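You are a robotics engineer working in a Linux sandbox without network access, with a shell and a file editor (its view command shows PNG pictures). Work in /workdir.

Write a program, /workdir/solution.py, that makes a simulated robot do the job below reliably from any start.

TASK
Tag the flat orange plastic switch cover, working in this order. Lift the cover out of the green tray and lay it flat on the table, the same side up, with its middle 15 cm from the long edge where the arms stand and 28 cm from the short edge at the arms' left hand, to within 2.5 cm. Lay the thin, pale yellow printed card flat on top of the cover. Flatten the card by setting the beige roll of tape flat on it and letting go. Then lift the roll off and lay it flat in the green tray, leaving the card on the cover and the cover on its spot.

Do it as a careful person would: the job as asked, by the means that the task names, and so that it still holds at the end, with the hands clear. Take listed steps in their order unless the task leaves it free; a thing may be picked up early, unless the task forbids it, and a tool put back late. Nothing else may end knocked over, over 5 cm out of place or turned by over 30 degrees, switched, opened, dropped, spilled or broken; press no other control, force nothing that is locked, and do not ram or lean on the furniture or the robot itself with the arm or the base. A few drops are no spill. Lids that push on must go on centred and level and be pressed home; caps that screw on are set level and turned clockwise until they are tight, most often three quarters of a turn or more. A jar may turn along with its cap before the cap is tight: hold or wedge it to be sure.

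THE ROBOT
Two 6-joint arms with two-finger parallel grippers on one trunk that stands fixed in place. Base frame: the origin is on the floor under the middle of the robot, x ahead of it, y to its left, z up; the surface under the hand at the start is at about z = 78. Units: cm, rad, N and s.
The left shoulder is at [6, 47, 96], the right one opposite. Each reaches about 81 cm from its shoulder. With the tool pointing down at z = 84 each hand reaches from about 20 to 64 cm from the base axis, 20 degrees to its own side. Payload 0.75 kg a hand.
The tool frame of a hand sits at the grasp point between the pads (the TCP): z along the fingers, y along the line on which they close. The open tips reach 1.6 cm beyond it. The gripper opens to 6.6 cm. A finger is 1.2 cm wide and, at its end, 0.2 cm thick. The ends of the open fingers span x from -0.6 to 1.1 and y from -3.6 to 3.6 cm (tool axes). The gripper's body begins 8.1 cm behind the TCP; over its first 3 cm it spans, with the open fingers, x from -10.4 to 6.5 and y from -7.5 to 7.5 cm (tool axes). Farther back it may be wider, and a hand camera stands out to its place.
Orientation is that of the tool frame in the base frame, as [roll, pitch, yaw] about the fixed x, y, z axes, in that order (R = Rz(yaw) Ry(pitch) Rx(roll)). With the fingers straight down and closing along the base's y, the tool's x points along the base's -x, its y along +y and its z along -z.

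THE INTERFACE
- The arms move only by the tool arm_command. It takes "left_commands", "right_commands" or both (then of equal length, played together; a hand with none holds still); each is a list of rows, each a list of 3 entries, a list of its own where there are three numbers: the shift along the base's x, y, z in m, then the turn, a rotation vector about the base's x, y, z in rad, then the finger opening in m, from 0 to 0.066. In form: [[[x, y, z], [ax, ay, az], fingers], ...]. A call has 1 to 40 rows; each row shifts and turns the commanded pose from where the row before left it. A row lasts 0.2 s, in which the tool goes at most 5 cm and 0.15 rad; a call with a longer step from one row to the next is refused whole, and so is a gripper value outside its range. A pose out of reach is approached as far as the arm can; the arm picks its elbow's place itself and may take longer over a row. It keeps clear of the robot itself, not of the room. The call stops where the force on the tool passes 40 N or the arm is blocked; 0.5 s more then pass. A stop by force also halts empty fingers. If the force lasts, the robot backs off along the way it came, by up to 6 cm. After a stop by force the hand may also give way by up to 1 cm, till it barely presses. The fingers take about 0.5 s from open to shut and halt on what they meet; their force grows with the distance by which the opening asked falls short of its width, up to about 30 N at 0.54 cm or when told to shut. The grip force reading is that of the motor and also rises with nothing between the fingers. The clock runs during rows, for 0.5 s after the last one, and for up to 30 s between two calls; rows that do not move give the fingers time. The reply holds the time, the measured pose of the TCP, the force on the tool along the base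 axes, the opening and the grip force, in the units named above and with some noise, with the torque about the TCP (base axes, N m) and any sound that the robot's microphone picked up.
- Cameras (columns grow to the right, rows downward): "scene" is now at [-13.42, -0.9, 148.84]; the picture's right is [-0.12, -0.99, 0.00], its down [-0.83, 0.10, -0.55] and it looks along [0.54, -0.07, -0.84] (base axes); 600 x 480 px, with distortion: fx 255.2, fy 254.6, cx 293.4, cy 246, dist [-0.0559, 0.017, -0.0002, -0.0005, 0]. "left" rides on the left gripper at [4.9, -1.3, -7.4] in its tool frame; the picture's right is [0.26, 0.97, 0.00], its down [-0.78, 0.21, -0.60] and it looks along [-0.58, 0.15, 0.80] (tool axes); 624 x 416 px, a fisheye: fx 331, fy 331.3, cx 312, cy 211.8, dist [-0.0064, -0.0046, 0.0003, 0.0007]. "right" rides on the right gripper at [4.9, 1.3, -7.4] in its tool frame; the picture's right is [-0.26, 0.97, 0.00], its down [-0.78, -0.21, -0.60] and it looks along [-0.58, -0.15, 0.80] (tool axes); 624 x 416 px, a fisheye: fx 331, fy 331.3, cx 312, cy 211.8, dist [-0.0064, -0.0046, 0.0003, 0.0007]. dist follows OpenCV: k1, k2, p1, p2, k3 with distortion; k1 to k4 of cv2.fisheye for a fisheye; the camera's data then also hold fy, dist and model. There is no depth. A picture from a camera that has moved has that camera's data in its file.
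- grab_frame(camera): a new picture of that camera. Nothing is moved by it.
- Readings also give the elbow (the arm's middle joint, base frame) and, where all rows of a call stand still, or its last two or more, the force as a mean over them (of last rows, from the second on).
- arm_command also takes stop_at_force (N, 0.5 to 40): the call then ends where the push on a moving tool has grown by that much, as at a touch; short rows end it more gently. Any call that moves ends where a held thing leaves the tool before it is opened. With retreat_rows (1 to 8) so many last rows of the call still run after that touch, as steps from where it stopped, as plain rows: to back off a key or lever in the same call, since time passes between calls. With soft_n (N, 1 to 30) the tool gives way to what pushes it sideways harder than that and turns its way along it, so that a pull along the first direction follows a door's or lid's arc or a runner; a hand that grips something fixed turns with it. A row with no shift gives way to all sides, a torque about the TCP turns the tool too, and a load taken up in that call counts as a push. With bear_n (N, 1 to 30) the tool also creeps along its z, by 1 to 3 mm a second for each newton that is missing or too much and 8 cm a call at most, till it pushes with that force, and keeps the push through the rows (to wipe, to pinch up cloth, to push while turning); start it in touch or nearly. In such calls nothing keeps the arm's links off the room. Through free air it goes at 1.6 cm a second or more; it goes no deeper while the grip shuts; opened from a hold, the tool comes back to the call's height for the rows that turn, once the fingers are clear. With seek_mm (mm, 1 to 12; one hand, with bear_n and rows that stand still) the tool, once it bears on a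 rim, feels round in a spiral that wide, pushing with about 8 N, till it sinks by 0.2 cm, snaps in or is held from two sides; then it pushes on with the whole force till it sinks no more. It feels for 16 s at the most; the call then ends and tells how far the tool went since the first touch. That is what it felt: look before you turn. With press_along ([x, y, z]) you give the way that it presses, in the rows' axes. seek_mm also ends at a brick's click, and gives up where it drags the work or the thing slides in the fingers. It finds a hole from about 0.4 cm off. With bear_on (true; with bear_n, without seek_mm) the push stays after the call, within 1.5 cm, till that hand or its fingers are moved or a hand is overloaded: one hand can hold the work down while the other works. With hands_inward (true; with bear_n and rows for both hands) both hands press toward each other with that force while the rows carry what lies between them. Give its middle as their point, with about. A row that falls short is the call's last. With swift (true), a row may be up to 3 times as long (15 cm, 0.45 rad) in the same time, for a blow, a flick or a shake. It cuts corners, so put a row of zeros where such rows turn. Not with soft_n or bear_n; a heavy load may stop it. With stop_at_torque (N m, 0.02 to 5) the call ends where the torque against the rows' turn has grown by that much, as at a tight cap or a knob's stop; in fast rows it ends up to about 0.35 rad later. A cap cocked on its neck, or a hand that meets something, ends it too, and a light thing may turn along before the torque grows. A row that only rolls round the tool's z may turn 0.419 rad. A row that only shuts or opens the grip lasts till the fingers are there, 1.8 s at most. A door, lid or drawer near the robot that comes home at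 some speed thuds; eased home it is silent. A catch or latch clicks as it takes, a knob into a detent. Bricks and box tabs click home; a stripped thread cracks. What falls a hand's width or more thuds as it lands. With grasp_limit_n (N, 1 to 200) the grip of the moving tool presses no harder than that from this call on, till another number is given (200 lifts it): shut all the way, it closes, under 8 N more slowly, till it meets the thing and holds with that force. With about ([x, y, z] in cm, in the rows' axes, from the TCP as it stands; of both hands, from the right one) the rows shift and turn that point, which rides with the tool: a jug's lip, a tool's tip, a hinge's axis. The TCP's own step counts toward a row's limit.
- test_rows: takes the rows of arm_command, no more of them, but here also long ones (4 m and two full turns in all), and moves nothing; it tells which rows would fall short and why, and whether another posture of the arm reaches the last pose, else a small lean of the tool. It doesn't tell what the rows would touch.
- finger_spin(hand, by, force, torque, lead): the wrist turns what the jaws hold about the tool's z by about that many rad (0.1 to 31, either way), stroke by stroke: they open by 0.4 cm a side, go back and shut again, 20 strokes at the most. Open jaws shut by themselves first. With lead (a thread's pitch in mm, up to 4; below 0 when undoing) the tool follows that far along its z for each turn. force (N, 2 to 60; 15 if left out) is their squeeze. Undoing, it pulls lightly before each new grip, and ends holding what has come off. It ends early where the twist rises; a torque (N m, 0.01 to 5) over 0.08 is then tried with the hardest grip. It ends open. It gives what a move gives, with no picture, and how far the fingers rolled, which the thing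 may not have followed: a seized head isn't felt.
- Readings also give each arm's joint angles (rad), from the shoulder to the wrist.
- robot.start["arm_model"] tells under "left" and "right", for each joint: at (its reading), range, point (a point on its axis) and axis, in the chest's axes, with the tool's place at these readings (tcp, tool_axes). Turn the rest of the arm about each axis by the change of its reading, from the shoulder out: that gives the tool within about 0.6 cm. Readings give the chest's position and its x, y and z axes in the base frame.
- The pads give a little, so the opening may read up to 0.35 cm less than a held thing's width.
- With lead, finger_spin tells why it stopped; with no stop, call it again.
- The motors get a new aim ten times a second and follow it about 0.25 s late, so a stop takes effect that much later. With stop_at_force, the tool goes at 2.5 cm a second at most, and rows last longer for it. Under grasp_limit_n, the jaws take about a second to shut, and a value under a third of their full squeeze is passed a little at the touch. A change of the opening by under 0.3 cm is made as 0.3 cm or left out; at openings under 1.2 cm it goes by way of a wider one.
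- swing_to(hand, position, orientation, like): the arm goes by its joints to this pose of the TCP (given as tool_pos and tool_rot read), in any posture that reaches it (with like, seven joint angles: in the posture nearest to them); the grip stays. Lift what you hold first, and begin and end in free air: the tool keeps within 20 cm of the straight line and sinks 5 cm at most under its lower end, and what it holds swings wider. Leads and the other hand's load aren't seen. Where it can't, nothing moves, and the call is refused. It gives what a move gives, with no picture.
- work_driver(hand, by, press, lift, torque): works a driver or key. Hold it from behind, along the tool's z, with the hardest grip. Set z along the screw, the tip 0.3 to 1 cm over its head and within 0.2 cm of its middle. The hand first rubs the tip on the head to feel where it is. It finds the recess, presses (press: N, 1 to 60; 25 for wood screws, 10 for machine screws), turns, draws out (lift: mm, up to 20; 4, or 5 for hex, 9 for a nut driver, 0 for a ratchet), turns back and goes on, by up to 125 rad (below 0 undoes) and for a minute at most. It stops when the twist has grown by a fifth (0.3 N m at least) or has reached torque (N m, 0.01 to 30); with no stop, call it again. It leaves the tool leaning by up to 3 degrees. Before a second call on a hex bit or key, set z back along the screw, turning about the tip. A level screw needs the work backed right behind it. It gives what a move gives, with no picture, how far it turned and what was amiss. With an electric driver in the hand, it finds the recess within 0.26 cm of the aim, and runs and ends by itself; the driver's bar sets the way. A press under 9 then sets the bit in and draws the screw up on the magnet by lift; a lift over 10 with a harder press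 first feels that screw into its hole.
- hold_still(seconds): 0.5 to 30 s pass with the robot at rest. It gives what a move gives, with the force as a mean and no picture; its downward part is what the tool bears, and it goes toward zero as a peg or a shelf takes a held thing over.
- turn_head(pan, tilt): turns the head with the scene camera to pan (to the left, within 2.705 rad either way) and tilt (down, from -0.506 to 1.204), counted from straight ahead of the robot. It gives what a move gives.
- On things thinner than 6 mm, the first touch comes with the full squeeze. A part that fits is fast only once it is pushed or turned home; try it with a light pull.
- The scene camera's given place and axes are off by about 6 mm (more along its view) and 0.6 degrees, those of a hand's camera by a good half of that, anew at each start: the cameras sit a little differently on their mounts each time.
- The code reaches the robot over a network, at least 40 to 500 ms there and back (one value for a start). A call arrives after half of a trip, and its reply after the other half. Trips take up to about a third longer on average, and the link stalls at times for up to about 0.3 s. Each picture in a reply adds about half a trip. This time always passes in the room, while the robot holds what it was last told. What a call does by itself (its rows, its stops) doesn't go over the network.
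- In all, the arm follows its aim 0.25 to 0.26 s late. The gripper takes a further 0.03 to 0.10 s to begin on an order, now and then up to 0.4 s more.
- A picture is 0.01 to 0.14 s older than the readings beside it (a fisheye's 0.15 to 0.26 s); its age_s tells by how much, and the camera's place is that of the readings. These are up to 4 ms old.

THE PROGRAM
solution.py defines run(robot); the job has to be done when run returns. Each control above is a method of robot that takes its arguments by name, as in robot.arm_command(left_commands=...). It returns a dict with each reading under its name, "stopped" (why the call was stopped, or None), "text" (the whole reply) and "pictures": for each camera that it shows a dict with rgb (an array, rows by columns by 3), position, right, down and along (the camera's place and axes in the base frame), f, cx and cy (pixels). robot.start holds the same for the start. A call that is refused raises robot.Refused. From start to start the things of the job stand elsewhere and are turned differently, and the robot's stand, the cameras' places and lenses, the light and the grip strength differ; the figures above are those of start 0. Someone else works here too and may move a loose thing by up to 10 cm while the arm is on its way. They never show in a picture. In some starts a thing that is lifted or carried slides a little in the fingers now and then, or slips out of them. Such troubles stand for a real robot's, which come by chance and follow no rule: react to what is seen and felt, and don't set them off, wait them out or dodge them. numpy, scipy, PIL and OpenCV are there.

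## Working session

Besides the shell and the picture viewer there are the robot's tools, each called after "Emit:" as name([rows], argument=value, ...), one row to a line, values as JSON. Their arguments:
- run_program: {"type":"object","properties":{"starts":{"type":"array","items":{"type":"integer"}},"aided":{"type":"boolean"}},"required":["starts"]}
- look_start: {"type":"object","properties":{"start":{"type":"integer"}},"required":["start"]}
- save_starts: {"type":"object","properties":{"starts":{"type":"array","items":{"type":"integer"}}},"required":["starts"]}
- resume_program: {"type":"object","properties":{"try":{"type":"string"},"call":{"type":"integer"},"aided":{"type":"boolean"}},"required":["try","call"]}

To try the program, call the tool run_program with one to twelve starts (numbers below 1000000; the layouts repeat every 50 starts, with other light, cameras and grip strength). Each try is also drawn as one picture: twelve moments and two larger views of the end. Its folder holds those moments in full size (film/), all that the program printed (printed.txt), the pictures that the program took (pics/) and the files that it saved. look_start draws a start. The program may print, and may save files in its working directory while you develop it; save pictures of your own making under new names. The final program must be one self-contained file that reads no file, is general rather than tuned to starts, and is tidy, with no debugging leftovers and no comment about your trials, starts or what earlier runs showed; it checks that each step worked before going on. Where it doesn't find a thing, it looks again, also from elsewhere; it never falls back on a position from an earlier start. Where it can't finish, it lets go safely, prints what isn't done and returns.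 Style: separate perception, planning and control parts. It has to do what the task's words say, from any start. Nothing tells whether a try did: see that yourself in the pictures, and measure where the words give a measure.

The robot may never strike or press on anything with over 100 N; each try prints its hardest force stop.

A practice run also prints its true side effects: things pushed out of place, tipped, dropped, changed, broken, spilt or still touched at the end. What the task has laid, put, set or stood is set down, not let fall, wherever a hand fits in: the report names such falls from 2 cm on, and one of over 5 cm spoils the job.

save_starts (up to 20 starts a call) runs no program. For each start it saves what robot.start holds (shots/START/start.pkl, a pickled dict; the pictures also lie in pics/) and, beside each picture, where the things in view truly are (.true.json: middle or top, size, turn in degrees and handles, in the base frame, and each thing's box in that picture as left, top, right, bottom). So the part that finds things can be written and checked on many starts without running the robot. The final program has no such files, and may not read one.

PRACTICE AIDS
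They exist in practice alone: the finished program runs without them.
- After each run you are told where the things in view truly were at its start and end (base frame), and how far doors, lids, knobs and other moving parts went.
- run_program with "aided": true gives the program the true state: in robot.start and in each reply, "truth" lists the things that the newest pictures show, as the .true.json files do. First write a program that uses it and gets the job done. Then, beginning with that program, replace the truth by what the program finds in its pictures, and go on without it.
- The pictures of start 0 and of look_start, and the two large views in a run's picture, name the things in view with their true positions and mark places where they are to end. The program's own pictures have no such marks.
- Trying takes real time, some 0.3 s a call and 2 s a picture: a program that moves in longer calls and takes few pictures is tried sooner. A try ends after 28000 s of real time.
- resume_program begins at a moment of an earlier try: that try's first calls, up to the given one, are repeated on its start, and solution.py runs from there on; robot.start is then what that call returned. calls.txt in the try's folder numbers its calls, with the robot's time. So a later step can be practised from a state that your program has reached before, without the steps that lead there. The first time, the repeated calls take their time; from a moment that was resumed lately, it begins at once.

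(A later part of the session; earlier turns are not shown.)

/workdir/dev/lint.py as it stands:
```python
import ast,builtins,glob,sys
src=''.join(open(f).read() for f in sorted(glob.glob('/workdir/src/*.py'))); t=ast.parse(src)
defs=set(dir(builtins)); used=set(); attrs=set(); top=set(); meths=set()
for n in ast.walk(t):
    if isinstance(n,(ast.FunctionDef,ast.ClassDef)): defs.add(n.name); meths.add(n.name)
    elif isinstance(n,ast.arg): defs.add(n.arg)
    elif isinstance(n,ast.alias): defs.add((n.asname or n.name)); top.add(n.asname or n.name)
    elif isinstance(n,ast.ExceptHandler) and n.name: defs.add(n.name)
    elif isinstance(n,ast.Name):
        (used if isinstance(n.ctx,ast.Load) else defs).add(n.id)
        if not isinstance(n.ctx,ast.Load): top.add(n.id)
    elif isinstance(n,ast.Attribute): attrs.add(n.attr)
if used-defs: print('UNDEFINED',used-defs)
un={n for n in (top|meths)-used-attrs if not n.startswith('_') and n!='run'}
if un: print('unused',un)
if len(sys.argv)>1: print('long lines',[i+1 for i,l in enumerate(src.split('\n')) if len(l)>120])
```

```bash
cd /workdir && cat src/00_head.py src/30_arm.py
```

```text
"""Tag the switch cover: cover onto its spot, card onto the cover, flatten it with the roll, roll into the tray.

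The file has four parts: geometry and the sizes of things, perception, planning, control.
Lengths are in cm and angles in rad, in the robot's base frame, unless a name says otherwise.
"""
from contextlib import suppress
from dataclasses import dataclass
from functools import cache
from itertools import product

import cv2
import numpy as np
from scipy.ndimage import gaussian_filter1d, maximum_filter1d
from scipy.optimize import least_squares
from scipy.spatial.transform import Rotation

# ======================================================================================================
# Geometry and the sizes of things
# ======================================================================================================

UP = np.array([0.0, 0.0, 1.0])
LEVEL = np.array([1.0, 1.0, 0.0])   # times a vector: its level part
TABLE_Z = 78.0
SPOT_FROM_NEAR_EDGE = 15.0
SPOT_FROM_LEFT_EDGE = 28.0
EDGE_ROUNDING = 0.2             # the table's edge lies this far beyond where its top's colour ends
LEANING_TILT = 0.16             # a thing that looks more tilted than this leans on something
FULL_OPENING = 6.6
FINGER_X = (-0.07, 0.97)        # a fingertip's span along the tool's x
TIP = 1.6                       # how far the fingertips reach beyond the TCP


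def turn(vector):
    return Rotation.from_rotvec(vector).as_matrix()


def turn_vector(axes):
    return Rotation.from_matrix(axes).as_rotvec()


def about_z(angle):
    c, s = np.cos(angle), np.sin(angle)
    return np.array([[c, -s, 0.0], [s, c, 0.0], [0.0, 0.0, 1.0]])


def about_y(angle):
    c, s = np.cos(angle), np.sin(angle)
    return np.array([[c, 0.0, s], [0.0, 1.0, 0.0], [-s, 0.0, c]])


def heading(angle):
    return np.array([np.cos(angle), np.sin(angle), 0.0])


def wrap(angle, period=2 * np.pi):
    return (angle + period / 2) % period - period / 2


def unit(vectors):
    return vectors / (np.linalg.norm(vectors, axis=-1, keepdims=True) + 1e-12)


def flat_distance(a, b):
    return float(np.hypot(a[0] - b[0], a[1] - b[1]))


def corner_distance(a, b):
    """Signed distance from a corner, given the signed distances from its two faces."""
    return np.hypot(np.maximum(a, 0.0), np.maximum(b, 0.0)) + np.minimum(np.maximum(a, b), 0.0)


def box_points(*spans):
    """A grid of points that fills a box, given its span along each axis."""
    lines = [np.linspace(low, high, 1 + int(np.ceil((high - low) / 2.6))) for low, high in spans]
    return np.array(list(product(*lines)))


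@dataclass
class Pose:
    """A position and three axes (the columns of a rotation matrix)."""
    position: np.ndarray
    axes: np.ndarray

    @staticmethod
    def flat(x, y, z, yaw=0.0):
        return Pose(np.array([x, y, z], float), about_z(yaw))

    def __matmul__(self, other):
        return Pose(self.place(other.position), self.axes @ other.axes)

    def inverse(self):
        return Pose(-self.axes.T @ self.position, self.axes.T)

    def place(self, points):
        return np.asarray(points, float) @ self.axes.T + self.position

    def local(self, points):
        return (np.asarray(points, float) - self.position) @ self.axes

    def shifted(self, shift):
        return Pose(self.position + shift, self.axes)

    def raised(self, height):
        return self.shifted(height * UP)

    def toward(self, other, share):
        swing = turn_vector(other.axes @ self.axes.T)
        return Pose(self.position + share * (other.position - self.position), turn(share * swing) @ self.axes)

    @property
    def yaw(self):
        return float(np.arctan2(self.axes[1, 0] - self.axes[0, 1], self.axes[0, 0] + self.axes[1, 1]))

    @property
    def tilt(self):
        return float(np.arccos(np.clip(self.axes[2, 2], -1.0, 1.0)))

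    def levelled(self):
        return Pose.flat(*self.position, self.yaw)

    def levelling(self):
        """The smallest rotation that makes this pose's z axis vertical."""
        return turn(unit(np.cross(self.axes[:, 2], UP)) * self.tilt)


@dataclass(frozen=True)
class Shape:
    """A box or an upright cylinder, perhaps hollow above a floor; its frame sits in the middle of its underside."""
    name: str
    length: float
    width: float
    height: float
    round: bool = False
    hollow: object = None
    floor: float = 0.0

    def rim(self, z):
        if self.round:
            angles = np.linspace(0.0, 2 * np.pi, 40, endpoint=False)
            flat = np.c_[np.cos(angles), np.sin(angles)] * self.width / 2
        else:
            flat = np.array([[1, 1], [-1, 1], [-1, -1], [1, -1]]) * [self.length / 2, self.width / 2]
        return np.c_[flat, np.full(len(flat), z)]

    @property
    def corners(self):
        return np.vstack([self.rim(0.0), self.rim(self.height)]) if self.height else self.rim(0.0)

    @property
    def skeleton(self):
        """Points spread over the whole shape."""
        if self.round:
            return self.corners
        return box_points((-self.length / 2, self.length / 2), (-self.width / 2, self.width / 2), (0.0, self.height))

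    def side_distance(self, points):
        """Signed distance of points (in the shape's frame) from its footprint, seen from above."""
        flat = np.asarray(points, float)[..., :2]
        if self.round:
            return np.linalg.norm(flat, axis=-1) - self.width / 2
        return corner_distance(*np.moveaxis(np.abs(flat) - [self.length / 2, self.width / 2], -1, 0))

    def distance(self, points):
        """Signed distance of points (in the shape's frame) from its surface."""
        points = np.asarray(points, float)
        solid = corner_distance(self.side_distance(points), np.abs(points[..., 2] - self.height / 2) - self.height / 2)
        return np.maximum(solid, -self.hollow.distance(points - self.floor * UP)) if self.hollow else solid


COVER = Shape("cover", 11.0, 6.0, 1.8)
CARD = Shape("card", 12.7, 7.6, 0.0)
ROLL = Shape("roll", 11.0, 11.0, 4.8, round=True, hollow=Shape("bore", 7.6, 7.6, 40.0, round=True), floor=-10.0)
TRAY = Shape("tray", 26.0, 20.0, 6.0, hollow=Shape("well", 22.0, 16.0, 40.0), floor=0.8)
TABLE = Shape("table", 60.0, 100.0, 4.0)
CLUTTER = Shape("other things", 60.0, 40.0, 17.0)


@dataclass
class Scene:
    """The things' poses and the table's near left corner, whose x runs along the left edge and y off the table."""
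    corner: Pose
    poses: dict

    @property
    def table(self):
        return self.corner @ Pose.flat(TABLE.length / 2, -TABLE.width / 2, -TABLE.height)

    @property
    def spot(self):
        return self.corner.place([SPOT_FROM_NEAR_EDGE, -SPOT_FROM_LEFT_EDGE, 0.0])

    @property
    def clutter(self):
        """The part of the table beyond the tray, which is left to whatever else stands there."""
        tray_end = self.corner.local(self.poses[TRAY].place(TRAY.corners))[:, 1].min()
        return self.corner @ Pose.flat(TABLE.length / 2, tray_end - 4.0 - CLUTTER.width / 2, 0.0)

    def top(self, shape):
        return self.poses[shape].place([0.0, 0.0, shape.height])

    def lies_on(self, shape):
        """What a thing lies flat on; None if it leans."""
        pose = self.poses[shape]
        return None if pose.tilt > LEANING_TILT else self.support(shape, pose.position)[0]

    def overlaps(self, upper, lower):
        """Whether, seen from above, one thing reaches over another."""
        return lower.side_distance(self.poses[lower].local(self.poses[upper].place(upper.skeleton))).min() < -0.3

    def apart(self, one, other):
        return flat_distance(self.poses[one].position, self.poses[other].position)

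    def with_pose(self, shape, pose):
        return Scene(self.corner, {**self.poses, shape: pose})

    def shifted(self, shift):
        return Scene(self.corner.shifted(shift), {shape: pose.shifted(shift) for shape, pose in self.poses.items()})

    def support(self, shape, position):
        """What a thing with its middle at this position would lie on, and at which height."""
        def beside(other):
            return other.side_distance(self.poses[other].local(position)) if other in self.poses else np.inf

        if shape is not TRAY and beside(TRAY) < 0.0:
            return TRAY, TABLE_Z + TRAY.floor
        if shape in (CARD, ROLL) and beside(COVER) < shape.width / 2 - 2.0:
            return COVER, self.poses[COVER].position[2] + COVER.height
        return TABLE, TABLE_Z



# ======================================================================================================
# Control
# ======================================================================================================

BACKLASH = np.array([0.001, 0.019, 0.007, 0.002, 0.004, 0.002])     # by how much each joint trails its command
PARKED = np.array([-0.05, -0.35, 1.75, 0.0, 1.3, 0.0])
STRETCHED = {wrist: np.array([-0.05, -0.15, 1.75, 0.0, 0.4 * wrist, 0.0]) for wrist in (WRIST_DOWN, WRIST_UP)}
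SOFT_GRIP, FULL_GRIP = 2.0, 200.0                                   # limits of the grip's force, in N
PRESS = {"bear_n": 2.5, "press_along": [0.0, 0.0, -1.0]}


class Setback(Exception):
    """A step didn't go as planned."""


class Blocked(Setback):
    """No way to do a step was found."""


class SupportGone(Setback):
    """What a thing was to be set down on has gone."""


class Arm:
    """Moves one arm in closed loop and takes pictures with its camera."""

    def __init__(self, robot, side):
        self.robot, self.side = robot, side
        self.planner = ArmPlanner(robot.start, side)
        self.model = self.planner.model
        self.reply = robot.start
        self.opening = FULL_OPENING
        self.slack = np.zeros(6)        # on which side of its play each joint rests, from -1 to 1
        self.mount = camera_offset(View(robot.start["pictures"][side]), self.reading, self.width)

    @property
    def reading(self):
        return Pose(np.array(self.reply[f"{self.side}_tool_pos"], float),
                    Rotation.from_euler("xyz", self.reply[f"{self.side}_tool_rot"]).as_matrix())

    @property
    def pose(self):
        return self.planner.bias.true(self.reading)

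    @property
    def joints(self):
        return np.delete(np.array(self.reply[f"{self.side}_joint angles"], float), 2)

    @property
    def wrist(self):
        return WRIST_DOWN if self.joints[4] > 0 else WRIST_UP

    @property
    def width(self):
        return float(self.reply[f"{self.side}_gripper_width"])

    def apparent(self, pose):
        return self.planner.bias.apparent(self.reading, pose)

    def view(self, load=None):
        """A picture from the hand, with the fingers and a load (points in the tool frame) marked as hidden."""
        picture = self.robot.grab_frame(camera=self.side)["pictures"][self.side]
        if self.mount is None and self.width > FULL_OPENING - 0.2:
            self.mount = camera_offset(View(picture), self.reading, self.width)
        view = View(picture, 0.0 if self.mount is None else self.reading.axes @ self.mount)
        hide_fingers(view, self.reading, self.width)
        if load is not None:
            view.hide(silhouette(view, self.reading.place(load)), margin=7)
        return view

    def send(self, rows, **options):
        """Plays rows of shift (cm), turn and opening (cm). Tells whether they ran to their end."""
        rows = [[(np.asarray(shift, float) / 100).tolist(), np.asarray(swing, float).tolist(),
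                 float(np.clip(opening / 100, 0.0, 0.066))] for shift, swing, opening in rows]
        for first in range(0, len(rows), 40):
            self.reply = self.robot.arm_command(**{f"{self.side}_commands": rows[first:first + 40]}, **options)
            if self.reply["stopped"]:
                return False
        return True

    def rest(self, rows=1):
        return [(np.zeros(3), np.zeros(3), self.opening)] * rows

    def grip(self, opening, force=FULL_GRIP):
        self.opening = opening
        self.send(self.rest(3), grasp_limit_n=force)

    def follow(self, path, speed=2.0, openings=None, **options):
        """Goes through joint angles at a speed (cm a row), aiming ahead of each joint by its backlash."""
        path = np.vstack([self.joints, path])
        openings = np.full(len(path), self.opening) if openings is None else np.r_[openings[0], openings]
        slacks = [self.slack]
        for step in np.diff(path, axis=0):
            slacks.append(np.clip(slacks[-1] + step / 0.004, -1.0, 1.0))
        aims = path + BACKLASH * slacks
        poses = [self.model.forward(aim) for aim in aims]
        efforts = [max(np.linalg.norm(b.position - a.position) / speed,
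                       np.linalg.norm(turn_vector(b.axes @ a.axes.T)) / 0.12, abs(change) / 0.8, 1e-6)
                   for a, b, change in zip(poses, poses[1:], np.diff(openings))]
        run = np.r_[0.0, np.cumsum(efforts)]
        stations = np.linspace(0.0, run[-1], 1 + int(np.ceil(run[-1])))
        table = np.column_stack([np.interp(stations, run, column) for column in np.c_[aims, openings].T])
        poses = [self.model.forward(row[:6]) for row in table]
        self.opening = float(openings[-1])
        finished = self.send([(b.position - a.position, turn_vector(b.axes @ a.axes.T), opening)
                              for a, b, opening in zip(poses, poses[1:], table[1:, 6])] + self.rest(), **options)
        measured = np.clip((aims[-1] - self.joints) / BACKLASH, -1.0, 1.0)
        self.slack = np.where(np.abs(self.joints - path[0]) > 0.05, slacks[-1], measured)
        if not finished:
            raise Setback(f"the {self.side} arm was stopped: {self.reply['stopped']}")

    def glide(self, *poses, speed=2.0, openings=None):
        """Goes in straight lines through tool poses, with the given opening reached at each."""
        openings = [self.opening] * len(poses) if openings is None else openings
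        path, widths = [], []
        for a, b, before, after in zip((self.pose, *poses), poses, (self.opening, *openings), openings):
            length = max(np.linalg.norm(b.position - a.position), 15.0 * np.linalg.norm(turn_vector(b.axes @ a.axes.T)))
            for share in np.linspace(0.0, 1.0, 2 + int(length / 0.4))[1:]:
                path.append(self.planner.posture(a.toward(b, share), self.wrist))
                widths.append(before + share * (after - before))
        if any(joints is None for joints in path):
            raise Setback(f"a place is out of the {self.side} arm's reach")
        self.follow(path, speed, widths)

    def settle(self, goal, tolerance=0.3, across=0.3, speed=2.0):
        """Goes to a pose and corrects until it's within a tolerance, and within another along the closing line."""
        stalls = 0
        for _ in range(6):
            before = self.pose.position
            self.glide(goal, speed=speed)
            error = goal.position - self.pose.position
            if np.linalg.norm(error) < tolerance and abs(error @ goal.axes[:, 1]) < across:
                break
            stalls += np.linalg.norm(self.pose.position - before) < 0.1 and np.linalg.norm(error) > 0.5
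            if stalls == 2 or np.linalg.norm(error) > 3.0:
                self.glide(self.pose.shifted(-2.0 * unit(error)), speed=1.0)
                raise Setback(f"the {self.side} hand is held up by something")

    def rise(self, height):
        """Goes up, drawing the hand in toward the shoulder where the arm would otherwise be too short."""
        inward = unit((self.model.shoulder - self.pose.position) * LEVEL)
        goals = [self.pose.raised(height).shifted(share * height * inward) for share in (0.0, 0.2, 0.5, 1.0)]
        self.glide(next((goal for goal in goals if self.planner.posture(goal, self.wrist) is not None), goals[0]))

    def swing(self, joints, around):
        self.follow(self.planner.swing(self.joints, joints, self.opening, around)[1:], speed=4.0)

    def park(self, around):
        parked = PARKED if self.wrist == WRIST_DOWN else STRETCHED[WRIST_UP]
        if np.abs(self.joints - parked).max() > 0.2:
            self.swing(parked, around)

    def bend_wrist(self, wrist, around):
        """Takes the wrist through its straight posture, high up where there's room."""
        for _ in range(3):
            if wrist == self.wrist:
                return
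            self.swing(STRETCHED[-wrist], around)
            goal = self.model.forward(STRETCHED[wrist])
            try:
                self.reply = self.robot.swing_to(hand=self.side, position=goal.position.tolist(),
                                                 orientation=Rotation.from_matrix(goal.axes).as_euler("xyz").tolist(),
                                                 like=np.insert(STRETCHED[wrist], 2, 0.0).tolist())
            except self.robot.Refused:
                self.follow([STRETCHED[wrist]])
        if wrist != self.wrist:
            raise Setback(f"the {self.side} wrist can't be bent the other way")

    def swing_to(self, pose, around, wrist=WRIST_DOWN):
        """Goes by the joints to a pose."""
        if np.linalg.norm(turn_vector(pose.axes @ self.pose.axes.T)) > 0.5:
            self.planner.bias = NO_BIAS
        joints = self.planner.posture(pose, wrist)
        if joints is None:
            raise Setback(f"a place is out of the {self.side} arm's reach")
        self.bend_wrist(wrist, around)
        self.swing(joints, around)

    def touch_down(self):
        """Sinks until the hand bears lightly on something."""
        for rows in (10, 5, 5, 5, 5):
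            before = self.pose.position[2]
            self.send(self.rest(rows), **PRESS)
            self.slack[1] = 1.0
            if before - self.pose.position[2] < 0.15:
                return

    def rub(self, shift):
        """Moves the fingertips by a level shift while they bear on what's under them, and ends without side strain."""
        start, asked = self.pose.position, np.zeros(3)
        for share in (0.9, 0.8, 0.8, 0.8, 0.8):
            missing = (start + shift - self.pose.position) * LEVEL
            if np.linalg.norm(missing) < 0.25:
                break
            count = 1 + int(np.linalg.norm(missing) / 0.5)
            if not self.send([(share * missing / count, np.zeros(3), self.opening)] * count + self.rest(), **PRESS):
                raise Setback(f"the {self.side} arm was stopped: {self.reply['stopped']}")
            asked += share * missing
        strain = (start + asked - self.pose.position) * LEVEL
        count = 1 + int(np.linalg.norm(strain))
        self.send([(-strain / count, np.zeros(3), self.opening)] * count)
```

```bash
cd /workdir && cat dev/lg.sh dev/chk.py dev/build.sh; python3 dev/chk.py '043*'
```

```text
#!/bin/sh
# lg.sh rundir from to : condensed log
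f=/workdir/runs/$1/dbg.txt; [ -f $f ] || f=/workdir/runs/$1/printed.txt
python3 - "$f" "${2:-0}" "${3:-9999}" "${4:-}" <<'P'
import sys,re
n=0; last={}
for l in open(sys.argv[1]):
    l=l.rstrip(); m=re.match(r'\s*(?:\[|pic |!! )(\d+)',l)
    if m: n=int(m.group(1))
    if l.lstrip().startswith('pic'):
        out=[]
        for name,val in re.findall(r'(cover|card|roll|tray)T(\[.*?\]y-?\d+t\d+z\[.*?\])',l):
            if last.get(name)!=val: out.append(name+val)
            last[name]=val
        l=' '.join(l.split()[:3])+' '+' '.join(out)
    if 'stopped=None' in l and 'so far' in l: continue
    if int(sys.argv[2])<=n<=int(sys.argv[3]):
        if sys.argv[4]!='v' and re.match(r'\s*\[',l) and ('settle' in l or 'rise' in l or 'grip 6.6' in l): continue
        print(re.sub(r'  +',' ',l)[:200])
P
# per run: steps, and the true stack when the roll was first seen resting on the card
import sys,glob,re,numpy as np
for d in sorted(sum([glob.glob('/workdir/runs/'+a) for a in sys.argv[1:]],[])):
    T={};steps=[];stack='';last=''
    for l in open(d+'/dbg.txt'):
        for n,c,t in re.findall(r'(cover|card|roll)T\[(.*?)\]y-?\d+t(\d+)',l): T[n]=(np.array(eval(c)),int(t))
        if l.startswith('STEP') and not l.startswith(('STEP nudge','STEP pull')):
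            w=l.split(); k={'laying the cover':'C','laying the card':'K','flattening the card':'R','laying the roll':'T','centring the card':'n','getting the cover':'b','taking the roll':'x','lay_cover':'C','move_card':'K','flatten_card':'R','stow_roll':'T','nudge_card':'n','shift_stack':'b','clear_roll':'x','withdraw_cover':'w'}.get(' '.join(w[1:4]),'.'); steps.append(k)
            if k=='T' and not stack and T: stack=f"roll-card{(T['roll'][0]-T['card'][0]).round(1)} t{T['roll'][1]} card-cover{(T['card'][0]-T['cover'][0]).round(1)} t{T['card'][1]}"
        if l.startswith(('Setback','Blocked','CRASH')): steps.append('!')
        if l.startswith('LAY'): last=' '.join(l.split()[1:4])
    print(d.split('/')[-1],''.join(steps),stack,last)
#!/bin/sh
cd /workdir; if [ "$1" = final ]; then cat src/*.py > solution.py; else cat src/*.py dev/hooks.py | sed "s/^#STOP/_STOP='$1'.split()/" > solution.py; fi; python3 -c "import ast;ast.parse(open('solution.py').read())"; wc -l solution.py
python3 dev/lint.py
043_start129 C!CKCKRT. roll-card[-0.2  0.4  2.4] t0 card-cover[-0.2 -0.1  0.9] t0 az-20 dip27-38 r11.0
043_start150 CKKRT. roll-card[ 0.2 -2.5  2.4] t0 card-cover[-1.8  1.4  0.9] t0 az-12 dip27-38 r7.8
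043_start151 CKKRT. roll-card[0.  0.2 2.4] t0 card-cover[ 0.2 -0.1  0.9] t0 az-10 dip22-38 r12.5
043_start152 CKKR!RT. roll-card[0.3 0.3 2.4] t0 card-cover[-0.4 -0.5  0.9] t0 az2 dip22-32 r12.7
043_start153 CKKRT. roll-card[ 0.4 -0.4  2.4] t0 card-cover[0.2 0.3 0.9] t0 az-2 dip22-32 r13.4
043_start154 CK!KKRT. roll-card[ 0.3 -0.4  2.4] t0 card-cover[-0.5  0.3  0.9] t0 az-18 dip22-32 r13.3
043_start155 CKKR!RT. roll-card[ 0.5 -0.1  2.4] t0 card-cover[ 0.3 -0.3  0.9] t0 az-12 dip22-32 r12.0
043_start156 CKKRT. roll-card[0.  0.2 2.4] t0 card-cover[-0.5 -0.5  0.9] t0 az0 dip22-32 r12.6
043_start157 CKK!KR!R!xbRT. roll-card[-0.3 -0.4  2.4] t0 card-cover[ 0.9 -0.2  0.9] t0 az-12 dip27-38 r9.9
043_start158 CKKRT!x!xTT. roll-card[-0.3 -0.4  2.4] t0 card-cover[0.9 0.5 0.9] t0 az12 dip22-38 r12.2
043_start174 CKKR!RT. roll-card[-0.1 -0.2  2.4] t0 card-cover[ 0.3 -0.3  0.9] t0 az0 dip27-38 r9.8
043_start175 CCKKR!RTT. roll-card[0.4 0.1 2.4] t0 card-cover[-0.5 -0.6  0.9] t0 az7 dip22-32 r11.7
```

```bash
cd /workdir && dev/lg.sh 043_start150 0 9999 | cut -c1-220 | tail -75
```

```text
 [69 t122] l at[47.54 -3.62 82.11] w0.59 lay_card err[-0.23 -0.23 0.29][ 0. -0.5 -0.3]
 [70 t125] l at[49.13 -3.56 82.07] w6.59 lay_card err[-0.21 0.18 -0.27][-0.2 0.2 0.2]
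 [71 t127] l at[46.75 -2.71 82.04] w6.59 lay_card err[ 0.55 0.2 -0.03][ 0.4 -0.1 0.7]
 [72 t129] l at[44.74 -2.17 87.71] w6.59 lay_card err[-0.05 0.14 -0.33][0.1 0.1 0. ]
pic 75 scene cover[50.5, -7.3, 78.9]y62t0z[78.0, 79.8] card[49.7, -7.7, 79.8]y69t0z[79.8, 79.8]
SURVEY corner [35.21 19.8 78. ]y-0 tray[ 18.01 -55.45 0. ]y-0 cover[ 15.76 -27.21 0. ]y64 card[ 15.01 -27.93 1.8 ]y72 roll[10.99 -7.51 0. ]y-6
STEP flatten_card
LEG roll left tilt42lo [46.16 12.22 78. ]y-96 -> [50.42 -7.87 79.8 ]y-75
 [79 t145] l at[47.17 20.91 86.76] w6.59 swing_to err[ 0.12 0.19 -1.8 ][ 1.3 1.3 -0.1] q [ 0.3 0.53 1.65 0.85 1.03 -1.85]
pic 80 left 
 locate roll exp [46.16 12.22 78. ]y-96 -> [46.22 12.52 78. ]y-96 lean[ 0.8 -0.8 0. ] rise-0.30 vis0.95 m0.89 odd0.7
pic 81 scene 
 inspect roll rel [-0.01 -0.02 0. ][-0. -0. -0.] vis1.00 m1.00 odd0.0
 [82 t149] l at[42.16 17.35 87.19] w4.40 pick err[ 0.11 0. -0.03][ 0.4 0.3 -0.1]
pic 85 left 
 locate roll exp [46.22 12.52 78. ]y-96 -> [46.37 12.57 78. ]y-96 lean[ 1.1 -1. -0. ] rise-0.21 vis0.69 m0.92 odd0.5
 [86 t156] l at[41.61 12.71 81.99] w4.40 pick err[-0.1 -0.01 -0.02][ 0.1 -0.2 0. ]
 [87 t158] l at[41.76 12.62 82. ] w2.26 grip 0.0 29.0
 [88 t160] l at[41.58 12.69 85.86] w2.26 carry err[-0.18 0.07 -0.44][ 0.6 1. -0.3]
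pic 89 left roll[45.5, 12.6, 84.2]y174t1z[81.7, 86.7]
 inspect roll rel [-3.88 -0.3 -0.22][-3.5 16.6 -0. ] vis0.35 m0.71 odd2.0
 [90 t163] l at[41.83 12.48 87.91] w2.26 carry err[ 0.25 -0.21 0.11][-0.5 -0.3 0.1]
pic 91 left roll[45.8, 12.3, 86.3]y174t0z[83.8, 88.7]
 inspect roll rel [ 0.16 0.07 -0.03][-0.1 -0. 0. ] vis0.36 m0.72 odd0.0
 [92 t167] l at[44.52 1.53 89.34] w2.26 carry err[0.4 0.1 0.01][ 0.6 -1.2 0.3]
pic 93 left roll[48.4, 1.9, 88.1]y-175t8z[84.7, 91.5]
 inspect roll rel [ 0.76 -0.11 0.01][-0.4 -0.4 0. ] vis0.38 m0.66 odd0.1
 [94 t171] l at[46.36 -9.05 88.13] w2.26 carry err[-0.01 -0.07 -0.64][ 0.5 -0.2 -0. ]
pic 95 left roll[50.1, -8.3, 87.1]y-165t16z[82.9, 91.2]
 inspect roll rel None nofit
 [96 t176] l at[ 46.79 -10.67 88.56] w2.26 carry err[ 0.12 0.06 -0.21][0.1 0. 0.3]
pic 97 left roll[50.6, -9.8, 87.5]y-163t18z[83.2, 91.8]
 inspect roll rel None nofit
pic 98 scene 
 inspect roll rel None nofit
pic 99 scene 
 inspect card rel None nofit
 [102 t186] l at[ 46.55 -10.64 84.82] w2.22 touch_down F [-3.66, 5.26, 8.56]
 [103 t188] l at[ 46.54 -10.67 84.86] w4.40 grip 4.4 0.0
 [104 t190] l at[44.4 -4.75 87.4 ] w4.40 put err[-0.19 0.24 -1.06][1.1 1.4 0.5]
pic 107 scene card[48.7, -5.9, 79.8]y56t0z[79.8, 79.8] roll[48.9, -8.4, 82.2]y-178t0z[79.8, 84.6]
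SURVEY corner [35.22 19.92 78. ]y-1 tray[ 18.12 -55.5 0. ]y-0 cover[ 15.76 -27.21 0. ]y64 card[ 15.01 -27.93 1.8 ]y72 roll[ 14.12 -28.78 1.8 ]y-3
STEP stow_roll
LEG roll right tilt10lo [49.08 -8.98 79.8 ]y101 -> [ 52.86 -35.74 78.8 ]y105
 [109 t203] r at[ 50.36 -13.43 92.52] w6.59 swing_to err[ 0.47 -0.33 -1.49][-0.9 1.5 -0.5] q [ 0.59 0.75 0.88 0.16 1.48 -1.18]
pic 110 right 
 locate roll exp [49.08 -8.98 79.8 ]y101 -> [48.9 -7.68 79.8 ]y101 lean[2.7 4.5 0. ] rise0.46 vis0.98 m0.92 odd1.5
pic 111 scene 
 inspect roll rel [0. 0.09 0. ][-0. -0. -0.] vis1.00 m0.96 odd0.0
 [112 t207] r at[44.36 -9.43 89.94] w4.40 pick err[-0.14 -0.01 -0.19][-0.3 -0. 0.9]
pic 116 right 
 locate roll exp [48.9 -7.68 79.8 ]y101 -> [48.72 -7.5 79.8 ]y101 lean[ 1.9 4.9 -0. ] rise0.32 vis0.80 m0.91 odd1.1
 [117 t215] r at[44.11 -8. 82.54] w4.40 pick err[ 0.04 -0.04 -0.14][ 0.1 0. -0.2]
 [118 t216] r at[44.03 -7.97 82.51] w1.89 grip 0.0 28.7
 [119 t218] r at[43.86 -7.95 85.88] w1.89 carry err[-0.17 0.02 -0.63][-0.3 0.6 0.4]
pic 120 right card[48.7, -5.9, 79.8]y56t0z[79.8, 79.9] roll[48.5, -8.3, 85.5]y-178t1z[83.1, 88.0]
 inspect roll rel [ 0.03 0.12 -0.04][-1.5 -0.7 -0. ] vis0.53 m0.73 odd0.2
 [121 t225] r at[ 45.78 -19.22 91.71] w1.89 carry err[0.11 0.31 0.55][ 0.6 0.1 -0.4]
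pic 122 right roll[50.3, -19.3, 91.3]y-176t1z[88.7, 93.9]
 inspect roll rel [ 0.03 -0. -0.03][-0. -0.1 -0. ] vis0.53 m0.74 odd0.0
 [123 t231] r at[ 47.58 -31. 91.55] w1.89 carry err[0.07 0.05 0.36][ 1. 0.2 -0.5]
pic 124 right roll[52.1, -30.6, 91.2]y-175t2z[88.5, 93.8]
 inspect roll rel [0. 0.07 0.12][ 1.5 0.5 -0. ] vis0.53 m0.84 odd0.3
 [125 t235] r at[ 47.94 -34.95 90.88] w1.89 carry err[-0.15 0.08 -0.08][0.3 0.5 0.3]
pic 126 right roll[52.5, -34.4, 90.5]y-174t2z[87.8, 93.2]
 inspect roll rel [ 0.01 -0.01 -0.02][0.1 0. 0. ] vis0.53 m0.86 odd0.0
pic 127 scene roll[52.4, -34.4, 90.5]y-174t2z[87.8, 93.2]
 inspect roll rel [ 0.5 0.18 -0. ][-0. -0. -0.] vis0.31 m1.00 odd0.0
 [130 t245] r at[ 48.13 -35.63 81.7 ] w1.89 touch_down F [2.08, 1.11, 6.58]
 [131 t246] r at[ 48.07 -35.64 81.67] w4.40 grip 4.4 0.1
 [132 t249] r at[ 48.62 -36.73 88.75] w4.40 put err[0.28 0.11 0.19][ 0.2 -0.4 0. ]
pic 135 scene roll[52.8, -35.2, 81.2]y-176t0z[78.8, 83.6]
SURVEY corner [35.08 19.8 78. ]y-0 tray[ 18.03 -55.48 0. ]y-0 cover[ 15.63 -27.21 0. ]y65 card[ 14.1 -26.08 1.8 ]y58 roll[ 18.16 -55.96 0.8 ]y7
STEP None
Done.
```

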